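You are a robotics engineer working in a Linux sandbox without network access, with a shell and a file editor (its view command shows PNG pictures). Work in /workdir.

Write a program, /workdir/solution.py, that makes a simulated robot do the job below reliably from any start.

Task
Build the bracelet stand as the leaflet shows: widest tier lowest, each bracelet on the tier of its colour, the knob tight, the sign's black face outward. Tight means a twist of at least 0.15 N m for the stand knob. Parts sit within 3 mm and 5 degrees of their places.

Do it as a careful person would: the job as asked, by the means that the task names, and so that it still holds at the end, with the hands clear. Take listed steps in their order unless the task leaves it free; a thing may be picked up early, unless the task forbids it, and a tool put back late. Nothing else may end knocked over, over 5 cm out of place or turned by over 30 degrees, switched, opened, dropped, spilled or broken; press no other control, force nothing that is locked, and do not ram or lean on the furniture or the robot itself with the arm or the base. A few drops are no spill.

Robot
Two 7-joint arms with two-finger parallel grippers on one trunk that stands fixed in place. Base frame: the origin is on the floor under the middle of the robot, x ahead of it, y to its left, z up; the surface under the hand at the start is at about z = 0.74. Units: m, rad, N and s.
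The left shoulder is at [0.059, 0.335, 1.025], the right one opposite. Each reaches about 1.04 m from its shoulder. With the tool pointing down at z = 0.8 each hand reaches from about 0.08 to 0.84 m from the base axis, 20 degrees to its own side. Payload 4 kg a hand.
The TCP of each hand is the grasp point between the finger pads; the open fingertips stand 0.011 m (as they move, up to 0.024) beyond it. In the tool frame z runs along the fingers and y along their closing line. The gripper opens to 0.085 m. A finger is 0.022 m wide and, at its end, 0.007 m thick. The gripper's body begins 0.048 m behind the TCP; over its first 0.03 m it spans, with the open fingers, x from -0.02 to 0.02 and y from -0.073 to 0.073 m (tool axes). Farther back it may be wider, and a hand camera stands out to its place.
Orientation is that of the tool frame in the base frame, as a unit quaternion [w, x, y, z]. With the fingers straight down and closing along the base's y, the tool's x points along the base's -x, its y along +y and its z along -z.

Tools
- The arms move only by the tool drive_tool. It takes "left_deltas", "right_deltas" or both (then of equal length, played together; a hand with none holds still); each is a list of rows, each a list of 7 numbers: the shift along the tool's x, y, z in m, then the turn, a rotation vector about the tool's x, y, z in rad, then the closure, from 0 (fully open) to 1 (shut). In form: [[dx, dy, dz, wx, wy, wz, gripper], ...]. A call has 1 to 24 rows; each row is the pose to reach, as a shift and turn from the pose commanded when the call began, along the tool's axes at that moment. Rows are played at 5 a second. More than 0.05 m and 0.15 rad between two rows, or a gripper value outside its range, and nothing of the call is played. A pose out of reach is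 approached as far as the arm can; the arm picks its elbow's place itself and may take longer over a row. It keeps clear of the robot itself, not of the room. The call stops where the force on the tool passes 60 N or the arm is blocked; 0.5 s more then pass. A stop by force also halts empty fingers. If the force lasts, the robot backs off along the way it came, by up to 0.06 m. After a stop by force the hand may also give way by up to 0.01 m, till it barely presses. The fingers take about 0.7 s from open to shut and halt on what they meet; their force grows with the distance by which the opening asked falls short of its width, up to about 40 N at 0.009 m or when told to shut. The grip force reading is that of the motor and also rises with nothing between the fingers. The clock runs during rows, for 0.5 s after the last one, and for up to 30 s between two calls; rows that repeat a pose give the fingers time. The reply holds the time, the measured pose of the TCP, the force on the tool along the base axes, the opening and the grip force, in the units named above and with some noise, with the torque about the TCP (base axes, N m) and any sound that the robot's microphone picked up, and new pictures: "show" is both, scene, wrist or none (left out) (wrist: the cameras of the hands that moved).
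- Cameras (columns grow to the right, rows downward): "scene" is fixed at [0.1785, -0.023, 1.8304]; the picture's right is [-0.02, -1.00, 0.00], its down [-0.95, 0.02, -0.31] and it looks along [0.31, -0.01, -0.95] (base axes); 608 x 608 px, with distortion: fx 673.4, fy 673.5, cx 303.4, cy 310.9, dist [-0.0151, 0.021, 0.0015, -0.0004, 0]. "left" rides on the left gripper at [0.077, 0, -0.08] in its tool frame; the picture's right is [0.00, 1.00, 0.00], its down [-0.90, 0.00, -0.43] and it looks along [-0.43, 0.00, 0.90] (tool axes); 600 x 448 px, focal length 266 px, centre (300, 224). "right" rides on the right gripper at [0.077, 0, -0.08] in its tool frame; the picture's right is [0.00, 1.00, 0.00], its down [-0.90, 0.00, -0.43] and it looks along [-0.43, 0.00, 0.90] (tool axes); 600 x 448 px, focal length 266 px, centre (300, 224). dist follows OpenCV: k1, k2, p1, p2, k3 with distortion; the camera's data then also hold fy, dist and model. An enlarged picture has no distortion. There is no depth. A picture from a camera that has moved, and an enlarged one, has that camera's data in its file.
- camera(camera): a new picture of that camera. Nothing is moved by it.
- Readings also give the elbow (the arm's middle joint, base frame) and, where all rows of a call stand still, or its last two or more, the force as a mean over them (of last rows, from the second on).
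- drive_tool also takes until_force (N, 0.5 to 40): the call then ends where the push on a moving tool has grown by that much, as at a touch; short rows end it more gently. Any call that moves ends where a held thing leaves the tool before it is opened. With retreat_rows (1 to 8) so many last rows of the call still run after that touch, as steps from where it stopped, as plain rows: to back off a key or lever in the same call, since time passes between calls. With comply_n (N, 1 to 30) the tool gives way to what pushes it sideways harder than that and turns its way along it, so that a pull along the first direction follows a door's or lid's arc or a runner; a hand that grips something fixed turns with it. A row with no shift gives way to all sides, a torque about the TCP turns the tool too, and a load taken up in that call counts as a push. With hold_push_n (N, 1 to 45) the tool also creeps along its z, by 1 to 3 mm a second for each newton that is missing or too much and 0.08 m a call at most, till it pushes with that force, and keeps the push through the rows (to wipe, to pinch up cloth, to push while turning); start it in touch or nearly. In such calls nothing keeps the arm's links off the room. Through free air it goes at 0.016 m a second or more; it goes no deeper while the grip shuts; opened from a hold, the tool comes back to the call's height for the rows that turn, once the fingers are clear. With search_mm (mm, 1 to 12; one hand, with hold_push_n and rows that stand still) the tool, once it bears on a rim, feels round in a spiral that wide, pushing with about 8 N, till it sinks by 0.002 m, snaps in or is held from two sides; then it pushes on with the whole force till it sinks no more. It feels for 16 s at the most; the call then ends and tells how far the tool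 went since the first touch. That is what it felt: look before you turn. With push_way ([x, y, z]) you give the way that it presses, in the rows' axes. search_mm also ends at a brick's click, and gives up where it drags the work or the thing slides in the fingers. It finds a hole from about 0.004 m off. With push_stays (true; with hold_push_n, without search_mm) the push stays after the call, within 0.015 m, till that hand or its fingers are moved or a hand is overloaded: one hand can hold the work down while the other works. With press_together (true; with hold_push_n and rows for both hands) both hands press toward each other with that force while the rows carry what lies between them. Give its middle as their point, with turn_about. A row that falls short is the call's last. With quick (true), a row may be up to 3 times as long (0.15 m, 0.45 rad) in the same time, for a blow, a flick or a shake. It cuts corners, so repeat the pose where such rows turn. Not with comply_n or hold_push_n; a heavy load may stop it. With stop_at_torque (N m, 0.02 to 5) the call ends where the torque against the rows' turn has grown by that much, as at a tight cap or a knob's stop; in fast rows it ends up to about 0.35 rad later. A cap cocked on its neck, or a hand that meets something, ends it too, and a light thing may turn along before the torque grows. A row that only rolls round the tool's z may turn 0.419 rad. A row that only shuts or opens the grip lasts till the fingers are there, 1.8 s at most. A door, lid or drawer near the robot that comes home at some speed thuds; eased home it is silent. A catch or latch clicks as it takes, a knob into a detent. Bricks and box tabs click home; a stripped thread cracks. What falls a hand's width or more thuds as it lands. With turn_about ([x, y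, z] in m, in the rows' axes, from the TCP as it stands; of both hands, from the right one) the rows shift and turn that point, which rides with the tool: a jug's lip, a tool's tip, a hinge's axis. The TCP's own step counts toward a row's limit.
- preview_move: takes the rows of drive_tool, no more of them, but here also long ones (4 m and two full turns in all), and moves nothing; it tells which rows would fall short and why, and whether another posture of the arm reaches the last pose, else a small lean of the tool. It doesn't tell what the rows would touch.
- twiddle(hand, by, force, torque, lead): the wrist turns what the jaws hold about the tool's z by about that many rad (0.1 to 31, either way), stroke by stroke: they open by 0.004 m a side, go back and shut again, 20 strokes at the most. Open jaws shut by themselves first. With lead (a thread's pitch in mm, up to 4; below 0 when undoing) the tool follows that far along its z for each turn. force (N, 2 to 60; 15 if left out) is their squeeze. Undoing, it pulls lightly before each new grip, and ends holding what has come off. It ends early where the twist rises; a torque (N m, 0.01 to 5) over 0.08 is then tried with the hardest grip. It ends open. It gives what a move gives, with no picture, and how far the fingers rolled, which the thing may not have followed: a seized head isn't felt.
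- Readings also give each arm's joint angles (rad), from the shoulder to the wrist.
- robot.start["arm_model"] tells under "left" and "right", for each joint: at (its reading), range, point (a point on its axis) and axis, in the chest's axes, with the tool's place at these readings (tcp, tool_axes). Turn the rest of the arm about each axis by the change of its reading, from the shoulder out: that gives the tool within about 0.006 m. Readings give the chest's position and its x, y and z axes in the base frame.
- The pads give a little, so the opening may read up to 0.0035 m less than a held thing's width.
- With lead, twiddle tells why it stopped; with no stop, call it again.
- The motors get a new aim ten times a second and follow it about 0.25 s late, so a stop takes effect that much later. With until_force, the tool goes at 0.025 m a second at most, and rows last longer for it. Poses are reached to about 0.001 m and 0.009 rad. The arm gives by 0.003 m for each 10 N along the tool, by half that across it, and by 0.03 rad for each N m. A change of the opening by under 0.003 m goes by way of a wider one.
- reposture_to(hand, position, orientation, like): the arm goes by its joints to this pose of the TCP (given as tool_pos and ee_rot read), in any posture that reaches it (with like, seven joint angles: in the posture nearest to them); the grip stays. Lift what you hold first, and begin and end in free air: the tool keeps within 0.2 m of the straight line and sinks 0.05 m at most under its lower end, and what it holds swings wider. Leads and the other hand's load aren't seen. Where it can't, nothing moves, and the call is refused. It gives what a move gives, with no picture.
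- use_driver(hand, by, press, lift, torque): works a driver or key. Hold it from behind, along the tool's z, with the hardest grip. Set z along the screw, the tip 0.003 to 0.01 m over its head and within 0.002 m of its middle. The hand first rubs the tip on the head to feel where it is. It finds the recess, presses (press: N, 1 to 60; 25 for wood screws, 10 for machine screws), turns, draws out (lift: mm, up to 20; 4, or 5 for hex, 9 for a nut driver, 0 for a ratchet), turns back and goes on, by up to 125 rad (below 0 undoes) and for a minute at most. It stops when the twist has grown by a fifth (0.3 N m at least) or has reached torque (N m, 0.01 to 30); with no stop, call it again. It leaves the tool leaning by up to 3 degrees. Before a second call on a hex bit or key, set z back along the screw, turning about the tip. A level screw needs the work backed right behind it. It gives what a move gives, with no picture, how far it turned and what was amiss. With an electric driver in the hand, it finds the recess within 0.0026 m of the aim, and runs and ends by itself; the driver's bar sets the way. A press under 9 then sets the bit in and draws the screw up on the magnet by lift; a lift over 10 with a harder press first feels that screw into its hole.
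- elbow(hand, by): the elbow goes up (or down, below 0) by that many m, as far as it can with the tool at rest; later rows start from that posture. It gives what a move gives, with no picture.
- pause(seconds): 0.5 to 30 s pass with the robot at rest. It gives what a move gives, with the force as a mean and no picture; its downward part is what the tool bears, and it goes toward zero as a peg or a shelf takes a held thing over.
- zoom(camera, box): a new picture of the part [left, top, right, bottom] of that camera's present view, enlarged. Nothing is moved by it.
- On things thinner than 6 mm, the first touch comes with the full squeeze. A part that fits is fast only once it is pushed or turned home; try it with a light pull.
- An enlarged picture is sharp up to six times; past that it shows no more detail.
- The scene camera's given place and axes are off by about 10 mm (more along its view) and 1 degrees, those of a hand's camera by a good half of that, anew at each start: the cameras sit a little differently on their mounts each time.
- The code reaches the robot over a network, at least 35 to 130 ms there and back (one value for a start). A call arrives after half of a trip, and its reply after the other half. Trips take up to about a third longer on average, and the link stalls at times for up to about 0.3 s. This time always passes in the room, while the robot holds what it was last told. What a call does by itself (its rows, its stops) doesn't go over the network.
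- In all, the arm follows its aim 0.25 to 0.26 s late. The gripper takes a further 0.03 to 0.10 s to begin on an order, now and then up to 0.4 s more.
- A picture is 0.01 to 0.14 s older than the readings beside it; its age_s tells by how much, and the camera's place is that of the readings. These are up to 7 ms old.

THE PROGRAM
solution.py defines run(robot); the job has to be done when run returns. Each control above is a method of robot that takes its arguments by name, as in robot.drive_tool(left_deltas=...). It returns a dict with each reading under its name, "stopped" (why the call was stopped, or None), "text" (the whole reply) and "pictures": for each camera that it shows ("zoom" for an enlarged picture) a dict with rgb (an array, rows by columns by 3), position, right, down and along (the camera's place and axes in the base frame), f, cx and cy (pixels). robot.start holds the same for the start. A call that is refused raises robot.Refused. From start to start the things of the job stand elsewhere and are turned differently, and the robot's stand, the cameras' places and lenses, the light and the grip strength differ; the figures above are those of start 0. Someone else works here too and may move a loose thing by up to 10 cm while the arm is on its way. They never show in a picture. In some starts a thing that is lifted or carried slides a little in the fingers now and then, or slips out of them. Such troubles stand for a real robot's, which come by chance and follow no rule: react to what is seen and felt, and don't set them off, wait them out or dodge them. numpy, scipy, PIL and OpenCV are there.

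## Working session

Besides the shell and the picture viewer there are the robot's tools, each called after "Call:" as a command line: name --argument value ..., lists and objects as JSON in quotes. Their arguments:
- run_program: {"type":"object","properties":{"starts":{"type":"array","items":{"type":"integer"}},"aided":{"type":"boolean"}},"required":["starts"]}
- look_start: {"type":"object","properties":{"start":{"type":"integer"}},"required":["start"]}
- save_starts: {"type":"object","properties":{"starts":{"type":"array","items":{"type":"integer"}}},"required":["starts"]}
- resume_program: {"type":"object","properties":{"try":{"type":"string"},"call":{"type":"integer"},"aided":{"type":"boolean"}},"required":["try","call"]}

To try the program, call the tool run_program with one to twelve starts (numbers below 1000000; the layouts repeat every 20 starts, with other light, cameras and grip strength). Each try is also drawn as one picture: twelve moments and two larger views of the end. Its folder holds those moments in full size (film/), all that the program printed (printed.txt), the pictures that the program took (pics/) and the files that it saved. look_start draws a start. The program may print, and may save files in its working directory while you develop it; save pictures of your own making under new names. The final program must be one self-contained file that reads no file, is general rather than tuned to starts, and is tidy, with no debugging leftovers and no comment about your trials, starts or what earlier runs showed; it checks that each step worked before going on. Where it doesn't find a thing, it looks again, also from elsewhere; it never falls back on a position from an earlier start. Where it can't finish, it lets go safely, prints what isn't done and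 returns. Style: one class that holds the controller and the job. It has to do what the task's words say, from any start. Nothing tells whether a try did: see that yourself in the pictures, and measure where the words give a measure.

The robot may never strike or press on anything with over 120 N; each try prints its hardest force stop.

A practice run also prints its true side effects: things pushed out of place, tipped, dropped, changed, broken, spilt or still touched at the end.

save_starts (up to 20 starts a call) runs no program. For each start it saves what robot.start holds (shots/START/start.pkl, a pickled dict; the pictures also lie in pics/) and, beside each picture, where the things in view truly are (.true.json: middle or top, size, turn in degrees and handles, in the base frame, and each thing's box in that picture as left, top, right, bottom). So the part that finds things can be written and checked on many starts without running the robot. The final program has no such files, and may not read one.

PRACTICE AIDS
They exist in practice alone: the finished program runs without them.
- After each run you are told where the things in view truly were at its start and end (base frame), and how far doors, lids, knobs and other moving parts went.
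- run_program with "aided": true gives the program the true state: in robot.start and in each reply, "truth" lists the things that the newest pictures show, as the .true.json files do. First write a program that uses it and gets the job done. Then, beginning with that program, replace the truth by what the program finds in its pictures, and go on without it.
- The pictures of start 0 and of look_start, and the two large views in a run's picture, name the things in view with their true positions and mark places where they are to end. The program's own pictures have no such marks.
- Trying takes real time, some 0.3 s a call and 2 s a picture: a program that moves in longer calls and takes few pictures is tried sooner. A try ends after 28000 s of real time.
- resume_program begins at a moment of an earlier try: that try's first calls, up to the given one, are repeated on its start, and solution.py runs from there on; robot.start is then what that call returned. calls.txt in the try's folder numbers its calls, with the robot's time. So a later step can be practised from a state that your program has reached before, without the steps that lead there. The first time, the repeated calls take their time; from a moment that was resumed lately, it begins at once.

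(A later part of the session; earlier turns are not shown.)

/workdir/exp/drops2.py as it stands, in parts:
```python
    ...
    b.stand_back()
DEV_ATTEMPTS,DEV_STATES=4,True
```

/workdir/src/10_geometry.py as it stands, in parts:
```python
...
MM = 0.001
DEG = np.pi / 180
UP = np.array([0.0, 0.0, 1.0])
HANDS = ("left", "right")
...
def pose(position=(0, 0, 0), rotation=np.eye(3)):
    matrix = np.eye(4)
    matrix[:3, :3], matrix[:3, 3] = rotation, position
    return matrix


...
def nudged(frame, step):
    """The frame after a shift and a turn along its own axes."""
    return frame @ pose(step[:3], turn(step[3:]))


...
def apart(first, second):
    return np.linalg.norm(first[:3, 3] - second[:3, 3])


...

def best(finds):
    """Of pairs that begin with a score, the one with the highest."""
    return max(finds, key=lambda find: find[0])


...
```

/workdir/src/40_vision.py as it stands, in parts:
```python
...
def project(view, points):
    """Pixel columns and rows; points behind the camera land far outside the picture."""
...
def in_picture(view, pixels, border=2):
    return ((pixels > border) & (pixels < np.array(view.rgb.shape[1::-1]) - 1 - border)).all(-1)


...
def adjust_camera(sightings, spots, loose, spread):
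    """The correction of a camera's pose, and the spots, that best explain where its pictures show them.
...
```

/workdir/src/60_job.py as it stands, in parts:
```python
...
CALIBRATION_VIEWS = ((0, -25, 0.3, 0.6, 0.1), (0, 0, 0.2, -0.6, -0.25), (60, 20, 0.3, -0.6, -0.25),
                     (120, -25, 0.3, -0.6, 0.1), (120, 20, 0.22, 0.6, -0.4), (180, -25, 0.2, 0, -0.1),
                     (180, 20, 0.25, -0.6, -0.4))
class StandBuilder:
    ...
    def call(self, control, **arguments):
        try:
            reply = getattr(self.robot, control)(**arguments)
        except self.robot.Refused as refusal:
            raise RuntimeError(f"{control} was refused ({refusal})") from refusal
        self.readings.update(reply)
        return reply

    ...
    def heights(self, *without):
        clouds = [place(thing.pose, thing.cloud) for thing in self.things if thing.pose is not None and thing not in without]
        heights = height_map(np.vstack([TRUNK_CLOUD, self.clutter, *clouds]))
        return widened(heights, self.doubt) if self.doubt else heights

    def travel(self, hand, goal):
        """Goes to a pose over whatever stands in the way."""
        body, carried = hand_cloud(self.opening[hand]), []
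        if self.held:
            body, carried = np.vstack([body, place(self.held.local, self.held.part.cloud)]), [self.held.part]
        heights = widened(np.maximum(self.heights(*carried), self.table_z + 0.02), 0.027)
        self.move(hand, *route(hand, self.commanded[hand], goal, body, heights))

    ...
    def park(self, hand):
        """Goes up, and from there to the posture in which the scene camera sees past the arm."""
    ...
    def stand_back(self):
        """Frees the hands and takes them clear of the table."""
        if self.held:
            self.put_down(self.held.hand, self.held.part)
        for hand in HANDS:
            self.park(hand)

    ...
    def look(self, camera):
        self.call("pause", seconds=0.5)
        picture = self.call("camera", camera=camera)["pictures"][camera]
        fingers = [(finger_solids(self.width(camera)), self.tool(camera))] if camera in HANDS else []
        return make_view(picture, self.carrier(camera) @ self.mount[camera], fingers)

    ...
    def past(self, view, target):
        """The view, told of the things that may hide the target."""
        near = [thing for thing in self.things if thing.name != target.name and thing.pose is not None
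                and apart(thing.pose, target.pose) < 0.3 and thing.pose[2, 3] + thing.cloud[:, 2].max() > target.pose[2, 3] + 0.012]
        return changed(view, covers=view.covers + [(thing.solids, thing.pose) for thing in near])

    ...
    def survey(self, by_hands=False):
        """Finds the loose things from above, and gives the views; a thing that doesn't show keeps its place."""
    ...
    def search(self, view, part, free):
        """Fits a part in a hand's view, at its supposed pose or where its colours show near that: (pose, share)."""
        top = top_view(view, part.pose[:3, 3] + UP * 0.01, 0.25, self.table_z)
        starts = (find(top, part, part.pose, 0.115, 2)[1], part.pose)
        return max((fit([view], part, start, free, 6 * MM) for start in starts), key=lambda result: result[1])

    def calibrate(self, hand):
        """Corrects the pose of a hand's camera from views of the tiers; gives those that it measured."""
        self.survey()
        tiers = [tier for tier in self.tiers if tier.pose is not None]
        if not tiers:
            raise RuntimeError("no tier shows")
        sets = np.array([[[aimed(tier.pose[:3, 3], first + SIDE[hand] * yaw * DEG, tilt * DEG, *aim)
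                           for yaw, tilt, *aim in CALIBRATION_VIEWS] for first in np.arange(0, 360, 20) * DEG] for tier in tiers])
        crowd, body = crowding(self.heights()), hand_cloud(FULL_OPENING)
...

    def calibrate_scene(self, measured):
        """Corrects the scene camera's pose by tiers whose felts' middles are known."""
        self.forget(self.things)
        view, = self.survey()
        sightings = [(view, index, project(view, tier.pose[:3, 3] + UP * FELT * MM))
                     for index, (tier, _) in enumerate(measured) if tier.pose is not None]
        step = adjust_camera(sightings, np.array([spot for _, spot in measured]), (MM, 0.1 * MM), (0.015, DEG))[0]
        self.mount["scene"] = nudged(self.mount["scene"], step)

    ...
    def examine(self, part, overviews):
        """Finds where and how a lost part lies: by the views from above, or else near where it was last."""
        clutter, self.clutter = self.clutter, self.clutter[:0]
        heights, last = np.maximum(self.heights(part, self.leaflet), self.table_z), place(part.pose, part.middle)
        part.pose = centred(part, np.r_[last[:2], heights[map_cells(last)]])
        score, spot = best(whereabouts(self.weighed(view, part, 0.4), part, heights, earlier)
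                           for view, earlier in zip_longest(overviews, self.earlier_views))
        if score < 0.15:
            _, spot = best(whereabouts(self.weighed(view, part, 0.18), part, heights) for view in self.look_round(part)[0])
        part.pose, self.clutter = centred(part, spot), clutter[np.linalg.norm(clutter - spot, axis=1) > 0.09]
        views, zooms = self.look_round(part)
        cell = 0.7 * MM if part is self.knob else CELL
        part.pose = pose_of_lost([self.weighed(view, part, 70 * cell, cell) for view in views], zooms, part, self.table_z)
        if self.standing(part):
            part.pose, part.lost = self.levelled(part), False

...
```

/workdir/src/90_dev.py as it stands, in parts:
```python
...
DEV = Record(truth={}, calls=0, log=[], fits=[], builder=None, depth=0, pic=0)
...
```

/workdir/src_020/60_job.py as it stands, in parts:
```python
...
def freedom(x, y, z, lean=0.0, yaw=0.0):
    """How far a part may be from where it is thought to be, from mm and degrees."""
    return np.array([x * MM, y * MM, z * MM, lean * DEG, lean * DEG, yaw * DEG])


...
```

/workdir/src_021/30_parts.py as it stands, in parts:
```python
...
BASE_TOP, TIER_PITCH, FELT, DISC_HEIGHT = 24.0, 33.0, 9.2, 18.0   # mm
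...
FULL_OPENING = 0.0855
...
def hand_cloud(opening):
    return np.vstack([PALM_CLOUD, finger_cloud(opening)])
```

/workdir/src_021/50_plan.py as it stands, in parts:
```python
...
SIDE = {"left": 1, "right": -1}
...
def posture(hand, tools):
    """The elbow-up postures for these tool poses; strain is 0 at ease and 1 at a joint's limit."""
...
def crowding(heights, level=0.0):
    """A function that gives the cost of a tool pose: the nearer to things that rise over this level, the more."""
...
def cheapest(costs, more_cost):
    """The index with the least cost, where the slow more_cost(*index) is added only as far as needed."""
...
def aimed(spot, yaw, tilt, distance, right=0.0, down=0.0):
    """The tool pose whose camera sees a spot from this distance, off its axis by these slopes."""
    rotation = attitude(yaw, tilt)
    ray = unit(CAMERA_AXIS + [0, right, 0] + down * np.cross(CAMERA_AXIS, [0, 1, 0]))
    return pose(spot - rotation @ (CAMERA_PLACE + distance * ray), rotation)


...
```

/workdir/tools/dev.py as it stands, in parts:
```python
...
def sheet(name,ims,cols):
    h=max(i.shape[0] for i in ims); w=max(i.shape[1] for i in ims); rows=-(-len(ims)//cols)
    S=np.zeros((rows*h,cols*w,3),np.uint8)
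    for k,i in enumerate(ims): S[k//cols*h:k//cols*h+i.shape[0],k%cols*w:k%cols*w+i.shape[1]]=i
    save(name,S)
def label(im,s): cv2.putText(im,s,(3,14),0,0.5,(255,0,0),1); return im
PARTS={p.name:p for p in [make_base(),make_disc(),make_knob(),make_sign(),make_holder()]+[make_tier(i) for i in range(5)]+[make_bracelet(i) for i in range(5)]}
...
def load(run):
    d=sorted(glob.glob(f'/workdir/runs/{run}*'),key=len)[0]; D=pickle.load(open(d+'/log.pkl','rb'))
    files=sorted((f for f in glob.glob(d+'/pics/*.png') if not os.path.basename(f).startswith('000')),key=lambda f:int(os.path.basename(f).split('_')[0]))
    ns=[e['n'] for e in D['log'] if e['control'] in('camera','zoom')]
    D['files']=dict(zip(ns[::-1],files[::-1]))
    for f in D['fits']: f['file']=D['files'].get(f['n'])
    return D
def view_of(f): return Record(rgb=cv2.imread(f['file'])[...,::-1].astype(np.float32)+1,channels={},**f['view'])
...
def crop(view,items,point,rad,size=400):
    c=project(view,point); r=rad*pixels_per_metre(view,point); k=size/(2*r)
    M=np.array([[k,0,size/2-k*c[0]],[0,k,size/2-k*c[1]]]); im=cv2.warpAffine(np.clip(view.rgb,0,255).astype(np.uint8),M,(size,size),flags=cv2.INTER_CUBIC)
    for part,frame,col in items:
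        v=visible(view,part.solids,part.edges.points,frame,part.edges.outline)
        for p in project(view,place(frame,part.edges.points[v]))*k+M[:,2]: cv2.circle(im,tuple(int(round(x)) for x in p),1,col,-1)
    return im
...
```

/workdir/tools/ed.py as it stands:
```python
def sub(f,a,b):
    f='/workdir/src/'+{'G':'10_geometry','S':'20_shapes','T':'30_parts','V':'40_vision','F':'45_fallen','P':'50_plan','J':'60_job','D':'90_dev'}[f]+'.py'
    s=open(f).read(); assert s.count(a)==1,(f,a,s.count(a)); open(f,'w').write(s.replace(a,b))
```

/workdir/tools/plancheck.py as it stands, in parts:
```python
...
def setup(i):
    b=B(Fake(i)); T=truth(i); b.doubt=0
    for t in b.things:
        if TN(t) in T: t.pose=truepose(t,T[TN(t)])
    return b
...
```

```bash
cd /workdir && sed -i 's/^def best(finds)/def highest(finds)/' src/10_geometry.py && sed -i 's/= best(/= highest(/' src/45_fallen.py src/60_job.py && sed -i 's/^                           for view, earlier in zip_longest/                              for view, earlier in zip_longest/' src/60_job.py && sed -n 71,109p runs/021_start227/dev.txt | cut -c1-130; grep -v fit runs/021_start228/dev.txt | cut -c1-160 | head
```

```text
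  62  167.1    fit teal tier pic 62 share 0.68 moved [3.6 4.7 -12.6] err[9.6 0.7 -12.6] yaw+4.0 tilt 0/0
  62  167.1    fit teal tier pic 62 share 0.04 moved [-1.3 -0.0 -1.8] err[0.7 28.0 -1.8] yaw+4.0 tilt 0/0
  62  167.1    fit pink tier pic 62 share 0.98 moved [-3.9 -3.4 -11.6] err[5.1 -1.4 -11.6] yaw+7.0 tilt 0/0
  62  167.1    fit pink tier pic 62 share 0.06 moved [-1.1 3.1 0.1] err[3.9 31.1 0.1] yaw+7.0 tilt 0/0
  65  173.6    fit teal tier pic 65 share 0.68 moved [-0.8 -3.5 -8.8] err[7.2 -3.5 -8.8] yaw+4.0 tilt 0/0
  65  173.6    fit teal tier pic 65 share 0.08 moved [-1.5 2.9 1.2] err[0.5 30.9 1.2] yaw+4.0 tilt 0/0
  68  180.5    fit teal tier pic 68 share 0.74 moved [-5.8 -5.1 -8.7] err[-1.8 -13.1 -8.7] yaw+4.0 tilt 0/0
  68  180.5    fit teal tier pic 68 share 0.05 moved [1.8 -2.6 -0.9] err[3.8 25.4 -0.9] yaw+4.0 tilt 0/0
  71  187.2    fit teal tier pic 71 share 0.69 moved [-2.5 4.8 -14.1] err[-4.3 -2.4 -14.0] yaw+4.0 tilt 0/0
  71  187.2    fit teal tier pic 71 share 0.69 moved [-2.5 10.8 -14.1] err[-4.3 -2.4 -14.0] yaw+4.0 tilt 0/0
  74  192.8    fit teal tier pic 74 share 0.76 moved [0.1 -2.2 -4.1] err[-7.7 -9.3 -3.9] yaw+4.0 tilt 0/0
  74  192.8    fit teal tier pic 74 share 0.75 moved [-5.9 3.8 -4.1] err[-7.7 -9.3 -3.9] yaw+4.0 tilt 0/0
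  77  199.2    fit teal tier pic 77 share 0.70 moved [-0.1 -1.3 -11.5] err[-5.8 -0.6 -11.3] yaw+4.0 tilt 0/0
  77  199.2    fit teal tier pic 77 share 0.09 moved [-0.7 -2.5 0.2] err[-8.4 -11.8 0.4] yaw+4.0 tilt 0/0
  80  204.9    fit teal tier pic 80 share 0.81 moved [0.7 3.6 -6.6] err[-9.1 4.3 -6.5] yaw+4.0 tilt 0/0
  80  204.9    fit teal tier pic 80 share 0.81 moved [-1.4 13.6 -6.6] err[-9.1 4.3 -6.5] yaw+4.0 tilt 0/0
  80  204.9    fit pink tier pic 80 share 0.90 moved [-0.3 -0.6 -3.4] err[-11.1 2.0 -3.3] yaw+7.0 tilt 0/0
  80  204.9    fit pink tier pic 80 share 0.07 moved [-4.7 0.7 0.5] err[0.4 -0.6 0.7] yaw+7.0 tilt 0/0
  82  216.9 !! calibrate it saw too few tiers
  84  218.0 survey off: [('base', 28), ('sign holder', 29), ('sign', 29), ('purple tier', 26), ('teal tier', 28), ('yellow tier', 
  87  225.9    fit teal tier pic 87 share 0.71 moved [5.5 4.5 -13.4] err[9.5 0.5 -13.3] yaw+4.0 tilt 0/0
  87  225.9    fit teal tier pic 87 share 0.04 moved [-0.5 -0.3 0.3] err[-0.5 27.7 0.5] yaw+4.0 tilt 0/0
  87  225.9    fit pink tier pic 87 share 0.98 moved [-4.2 -3.7 -12.0] err[4.8 -1.7 -11.9] yaw+7.0 tilt 0/0
  87  225.9    fit pink tier pic 87 share 0.07 moved [-1.3 3.3 0.7] err[3.7 31.3 0.8] yaw+7.0 tilt 0/0
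  90  232.4    fit teal tier pic 90 share 0.73 moved [-0.0 -4.0 -8.7] err[7.4 -3.5 -8.6] yaw+4.0 tilt 0/0
  90  232.4    fit teal tier pic 90 share 0.72 moved [-2.1 -4.0 -8.7] err[7.4 -3.5 -8.6] yaw+4.0 tilt 0/0
  93  239.2    fit teal tier pic 93 share 0.73 moved [-4.9 -3.8 -9.3] err[-1.5 -13.2 -9.1] yaw+4.0 tilt 0/0
  93  239.2    fit teal tier pic 93 share 0.71 moved [-8.9 -9.8 -9.3] err[-1.5 -13.2 -9.1] yaw+4.0 tilt 0/0
  96  246.0    fit teal tier pic 96 share 0.69 moved [-2.4 4.6 -14.6] err[-3.9 -2.6 -14.4] yaw+4.0 tilt 0/0
  96  246.0    fit teal tier pic 96 share 0.69 moved [-2.4 10.6 -14.5] err[-3.9 -2.6 -14.4] yaw+4.0 tilt 0/0
  99  251.5    fit teal tier pic 99 share 0.77 moved [0.1 -2.0 -3.8] err[-7.5 -9.2 -3.6] yaw+4.0 tilt 0/0
  99  251.5    fit teal tier pic 99 share 0.77 moved [-5.9 4.0 -3.8] err[-7.5 -9.2 -3.7] yaw+4.0 tilt 0/0
 102  257.7    fit teal tier pic 102 share 0.70 moved [1.7 -1.7 -11.6] err[-5.7 -1.0 -11.4] yaw+4.0 tilt 0/0
 102  257.7    fit teal tier pic 102 share 0.08 moved [-1.3 -2.1 1.4] err[-8.7 -11.3 1.6] yaw+4.0 tilt 0/0
 105  263.5    fit teal tier pic 105 share 0.81 moved [0.2 3.4 -6.8] err[-9.2 4.1 -6.6] yaw+4.0 tilt 0/0
 105  263.5    fit teal tier pic 105 share 0.81 moved [-1.8 13.3 -6.7] err[-9.2 4.1 -6.6] yaw+4.0 tilt 0/0
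 105  263.5    fit pink tier pic 105 share 0.90 moved [-0.2 -0.3 -2.8] err[-11.4 2.0 -2.7] yaw+7.0 tilt 0/0
 105  263.5    fit pink tier pic 105 share 0.08 moved [-5.0 0.4 0.3] err[-0.2 -1.3 0.5] yaw+7.0 tilt 0/0
 107  275.3    adjust [-3.61 -3.84 -7.95] [0.16 -0.09 -0.39] z 0.7493 px [0.41 0.23 0.13 0.06 0.22 0.07 0.26]
   6   23.0 survey off: [('base', 26), ('sign holder', 30), ('sign', 30), ('purple tier', 27), ('teal tier', 30), ('yellow tier', 34), ('pink tier', 31), ('whit
  30   87.2    adjust [2.77 -1.86 10.96] [-0.23 -0.25 0.32] z 0.7492 px [0.09 0.07 0.17 0.18 1.02 0.00 0.27 0.21 0.16 0.24 0.25]
  32   88.9 survey off: [('base', 26), ('sign holder', 30), ('sign', 30), ('purple tier', 27), ('teal tier', 30), ('yellow tier', 34), ('pink tier', 31), ('whit
  55  143.5    adjust [-7.65 -0.20 -1.25] [0.22 0.16 0.36] z 0.7493 px [63.16 0.24 0.11 0.54 0.29 0.14 0.16 0.21 0.30 0.26 0.23]
  55  143.5 !! calibrate its views of the tiers disagree
  57  144.9 survey off: [('base', 26), ('sign holder', 30), ('sign', 30), ('purple tier', 27), ('teal tier', 33), ('yellow tier', 34), ('pink tier', 31), ('whit
  80  200.6    adjust [-7.67 0.24 -0.77] [0.34 0.19 0.30] z 0.7491 px [0.29 0.15 0.02 0.10 0.15 0.27 0.42 0.03 0.14 0.21 0.22]
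  82  202.0 survey off: [('base', 26), ('sign holder', 30), ('sign', 30), ('purple tier', 27), ('teal tier', 33), ('yellow tier', 34), ('pink tier', 31), ('whit
  82  202.0    adjust [-1.81 -21.88 0.58] [0.27 -0.39 -0.87] z 0.7492 px [0.03 0.20 0.02 0.09 0.08]
  84  210.9 survey off: [] clutter 8399
```

```bash
cd /workdir && cat > /tmp/cal.py <<'E'
exec(open('/workdir/tools/plancheck.py').read().split("if __name__")[0])
for i in range(20):
    b=setup(i); b.doubt=0.04; out=[]
    for hand in HANDS:
        tiers=[t for t in b.tiers if t.pose is not None]
        sets = np.array([[[aimed(tier.pose[:3, 3], first + SIDE[hand] * yaw * DEG, tilt * DEG, *aim)
                           for yaw, tilt, *aim in CALIBRATION_VIEWS] for first in np.arange(0, 360, 20) * DEG] for tier in tiers])
        crowd, body = crowding(b.heights()), hand_cloud(FULL_OPENING)
        costs = posture(hand, sets).effort.sum(-1)
        k = cheapest(costs, lambda *index: sum(crowd(hand, body, tool) for tool in sets[index]))
        out.append('%s %s %d eff %.1f crowd %s'%(hand,tiers[k[0]].name,k[1]*20,costs[k],[round(float(crowd(hand,body,t)),1) for t in sets[k]]))
    print(i,*out)
E
python3 /tmp/cal.py
```

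```text
0 left purple tier 60 eff 0.4 crowd [0.0, 0.5, 0.0, 0.0, 0.0, 0.0, 0.0] right teal tier 340 eff 1.0 crowd [0.0, 0.5, 0.0, 0.0, 0.0, 0.0, 0.0]
1 left yellow tier 60 eff 0.0 crowd [0.0, 0.5, 0.0, 0.0, 0.0, 0.0, 0.0] right teal tier 340 eff 0.3 crowd [0.0, 0.5, 0.0, 0.0, 0.0, 0.0, 0.0]
2 left yellow tier 60 eff 0.1 crowd [0.0, 0.5, 0.0, 0.0, 0.0, 0.5, 0.0] right teal tier 320 eff 0.8 crowd [0.0, 0.5, 0.0, 0.0, 0.0, 0.0, 0.0]
3 left purple tier 60 eff 0.0 crowd [0.0, 0.5, 0.0, 0.0, 0.0, 0.0, 0.0] right teal tier 320 eff 1.0 crowd [0.0, 0.5, 0.0, 0.0, 0.0, 0.0, 0.0]
4 left white tier 80 eff 1.3 crowd [0.0, 0.5, 0.0, 0.0, 0.0, 0.5, 0.0] right teal tier 300 eff 0.7 crowd [0.0, 0.5, 0.0, 0.0, 0.0, 0.0, 0.0]
5 left purple tier 60 eff 0.9 crowd [0.0, 0.5, 0.0, 0.0, 0.0, 0.0, 0.0] right teal tier 260 eff 1.3 crowd [0.0, 0.5, 0.0, 0.0, 0.0, 0.0, 0.0]
6 left yellow tier 60 eff 0.1 crowd [0.0, 0.5, 0.0, 0.0, 0.0, 0.0, 0.0] right teal tier 340 eff 0.2 crowd [0.0, 0.5, 0.0, 0.0, 0.0, 0.0, 0.0]
7 left yellow tier 60 eff 0.0 crowd [0.0, 0.5, 0.0, 0.0, 0.0, 0.0, 0.0] right teal tier 320 eff 0.1 crowd [0.0, 0.5, 0.0, 0.0, 0.0, 0.0, 0.0]
8 left purple tier 40 eff 0.0 crowd [0.0, 0.5, 0.0, 0.0, 0.0, 0.0, 0.0] right teal tier 320 eff 0.1 crowd [0.0, 0.5, 0.0, 0.0, 0.0, 0.0, 0.0]
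9 left yellow tier 40 eff 1.5 crowd [0.5, 0.5, 0.0, 0.0, 0.0, 0.5, 0.0] right teal tier 300 eff 0.8 crowd [0.0, 2.0, 2.0, 0.0, 0.0, 0.0, 0.0]
10 left yellow tier 80 eff 0.4 crowd [0.5, 0.5, 0.0, 0.0, 0.0, 0.5, 0.0] right teal tier 340 eff 1.7 crowd [0.0, 0.5, 0.0, 0.0, 0.0, 0.0, 0.0]
11 left yellow tier 60 eff 0.0 crowd [0.0, 0.5, 0.0, 0.0, 0.0, 0.0, 0.0] right teal tier 320 eff 0.4 crowd [0.0, 0.5, 0.0, 0.0, 0.0, 0.5, 0.0]
12 left yellow tier 60 eff 0.0 crowd [0.0, 0.5, 0.0, 0.0, 0.0, 0.0, 0.0] right teal tier 320 eff 1.4 crowd [0.0, 0.5, 0.0, 0.0, 0.0, 0.0, 0.0]
13 left yellow tier 40 eff 0.0 crowd [0.0, 0.5, 0.0, 0.0, 0.0, 0.0, 0.0] right teal tier 340 eff 0.4 crowd [0.0, 0.5, 0.0, 0.0, 0.0, 0.0, 0.0]
14 left purple tier 60 eff 2.2 crowd [0.0, 0.5, 0.5, 0.0, 0.0, 0.0, 0.0] right teal tier 260 eff 1.2 crowd [0.0, 0.5, 0.0, 0.0, 0.0, 0.0, 0.0]
15 left yellow tier 60 eff 0.3 crowd [0.0, 0.5, 0.0, 0.0, 0.0, 0.0, 0.0] right teal tier 300 eff 0.6 crowd [0.0, 0.5, 0.0, 0.0, 0.0, 0.0, 0.0]
16 left yellow tier 60 eff 0.1 crowd [0.0, 0.5, 0.0, 0.0, 0.0, 0.0, 0.0] right teal tier 340 eff 0.1 crowd [0.0, 0.5, 0.0, 0.0, 0.0, 0.0, 0.0]
17 left yellow tier 80 eff 0.1 crowd [0.0, 0.5, 0.0, 0.0, 0.0, 0.5, 0.0] right teal tier 300 eff 0.3 crowd [0.0, 0.5, 0.0, 0.0, 0.0, 0.0, 0.0]
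18 left yellow tier 40 eff 0.1 crowd [0.0, 0.5, 0.0, 0.0, 0.0, 0.0, 0.0] right teal tier 320 eff 0.0 crowd [0.0, 0.5, 0.0, 0.0, 0.0, 0.5, 0.0]
19 left yellow tier 80 eff 0.0 crowd [0.0, 0.5, 0.0, 0.0, 0.0, 0.0, 0.0] right pink tier 300 eff 0.6 crowd [0.0, 0.5, 0.0, 0.0, 0.0, 0.0, 0.0]
```

```bash
cd /workdir && cat tools/show.py | head -20; cat > /tmp/s.py <<'E'
exec(open('/workdir/tools/dev.py').read())
D=load('021_start227'); ims=[]
for f in D['fits']:
    if f['n'] in(62,65,71,80) and f['part']=='teal tier' and f['share']>0.5:
        v=view_of(f); ims.append(label(crop(v,[(PARTS['teal tier'],f['found'],(255,0,0))],f['found'][:3,3],0.07),'%d %.2f'%(f['n'],f['share'])))
sheet('/tmp/s.png',ims[:4],4)
E
python3 /tmp/s.py
```

```text
exec(open('/workdir/tools/dev.py').read())
import sys
D=load(sys.argv[1]); a,b=int(sys.argv[2]),int(sys.argv[3]); name=sys.argv[4]
for e in D['log']:
    if a<=e['n']<=b and e['control'] not in('camera','zoom','pause') :
        r=e['reply']; h=e['args'].get('hand') or ('left' if 'left_deltas' in e['args'] else 'right')
        print(e['n'],e['control'][:5],len(e['args'].get(h+'_deltas',[])),*[k[:5] for k in e['args'] if 'deltas' not in k and e['control']=='drive_tool'],r1(np.array(r[h+'_tool_pos'])*1e3),'w%.1f'%(r[h+'_grip_width']*1e3),r1(r[h+'_force'],0),(r['stopped'] or '')[:20],*[(t['centre'],t['yaw'],t['tilt']) for t in (r.get('truth') or []) if name in t['name']])
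```

View /tmp/s.png

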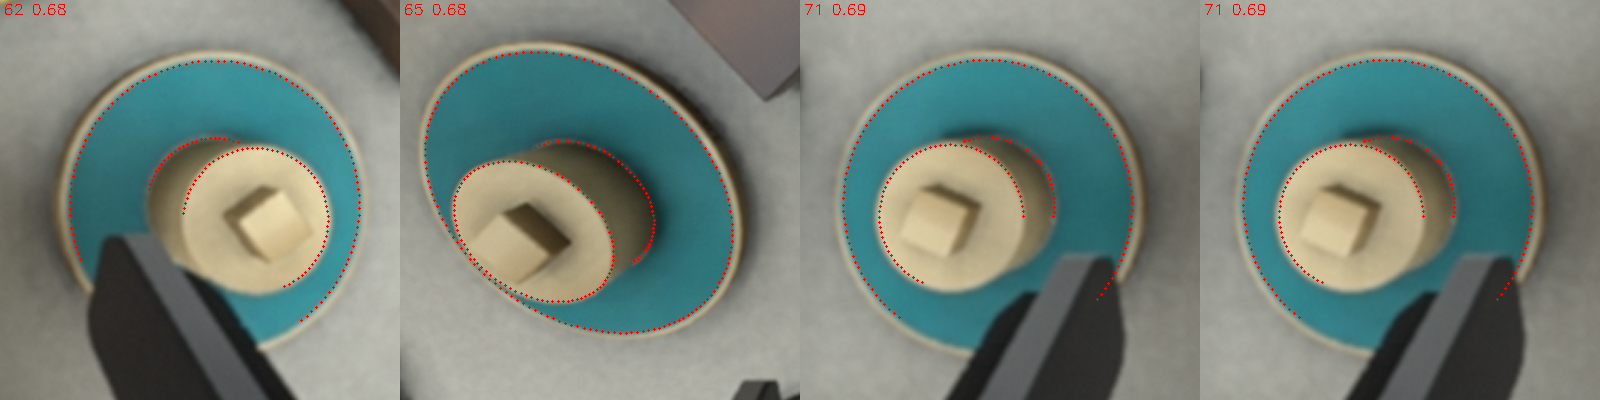

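```bash
cd /workdir && python3 - <<'E'
exec(open('/workdir/tools/ed.py').read())
s=open('/workdir/src/60_job.py').read()
a=s.index('    def calibrate(self'); b=s.index('    def calibrate_scene(self')
s=s[:a]+'''    def calibration_poses(self, hand, tiers):
        """Tool poses that show one of these tiers from all round; another attempt gets others."""
        sets = np.array([[aimed(tier.pose[:3, 3], first + SIDE[hand] * yaw * DEG, tilt * DEG, *aim)
                          for yaw, tilt, *aim in CALIBRATION_VIEWS] for tier in tiers for first in np.arange(0, 360, 20) * DEG])
        crowd, body = crowding(self.heights()), hand_cloud(FULL_OPENING)
        costs = posture(hand, sets).effort.sum(-1) + self.chance.random(len(sets))
        return sets[cheapest(costs, lambda i: sum(crowd(hand, body, tool) for tool in sets[i]))]

    def calibrate(self, hand):
        """Corrects the pose of a hand's camera from views of the tiers; gives those that it measured."""
        self.survey()
        if sum(tier.pose is not None for tier in self.tiers) < 4:
            self.survey(by_hands=True)
        tiers = [tier for tier in self.tiers if tier.pose is not None]
        if not tiers:
            raise RuntimeError("no tier shows")
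        sightings, felt = [], UP * FELT * MM
        for tool in self.calibration_poses(hand, tiers):
            self.travel(hand, tool)
            wide = self.look(hand)
            for index, tier in enumerate(tiers):
                if in_picture(wide, project(wide, tier.pose[:3, 3]), 0) and apart(wide.camera, tier.pose) < 0.42:
                    found, share = self.search(self.past(wide, tier), tier, freedom(20, 20, 10))
                    if share > 0.55:
                        sightings.append((wide, index, project(wide, found[:3, 3] + felt)))
                        tier.pose = pose((*found[:2, 3], self.table_z))
        self.park(hand)
        guesses = np.array([(*tier.pose[:2, 3], self.table_z) + felt for tier in tiers])
        for _ in range(2):
            seen = {index for _, index, _ in sightings}
            if len(sightings) < len(seen) + 5:
                raise RuntimeError("too few of its views of the tiers agree")
            loose = (0.05, 2 * MM if hand == HANDS[0] else 0.3 * MM)
            step, spots, errors = adjust_camera(sightings, guesses, loose, (4 * MM, 0.6 * DEG))
            sightings = [sighting for sighting, error in zip(sightings, errors) if error < 2]
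        self.mount[hand], self.table_z = nudged(self.mount[hand], step), spots[0, 2] - felt[2]
        return [(tiers[index], spots[index]) for index in seen]

'''+s[b:]
open('/workdir/src/60_job.py','w').write(s)
E
cat > exp/overlook.py <<'E'


def experiment(b):
    b.stand_back(); views=b.survey(True); b.call('camera',camera='scene')
    pickle.dump(dict(views=[{k:(np.uint8(v-1) if k=='rgb' else v) for k,v in vars(w).items() if k!='channels'} for w in views],truth=DEV.truth),open('views.pkl','wb'))
DEV_STATES=False
E
sed -i 's/DEV_ATTEMPTS,DEV_STATES=4,True/DEV_ATTEMPTS,DEV_STATES=4,False/' exp/drops2.py; tools/build.sh dev exp/overlook.py
```

```text
1974 lines
```

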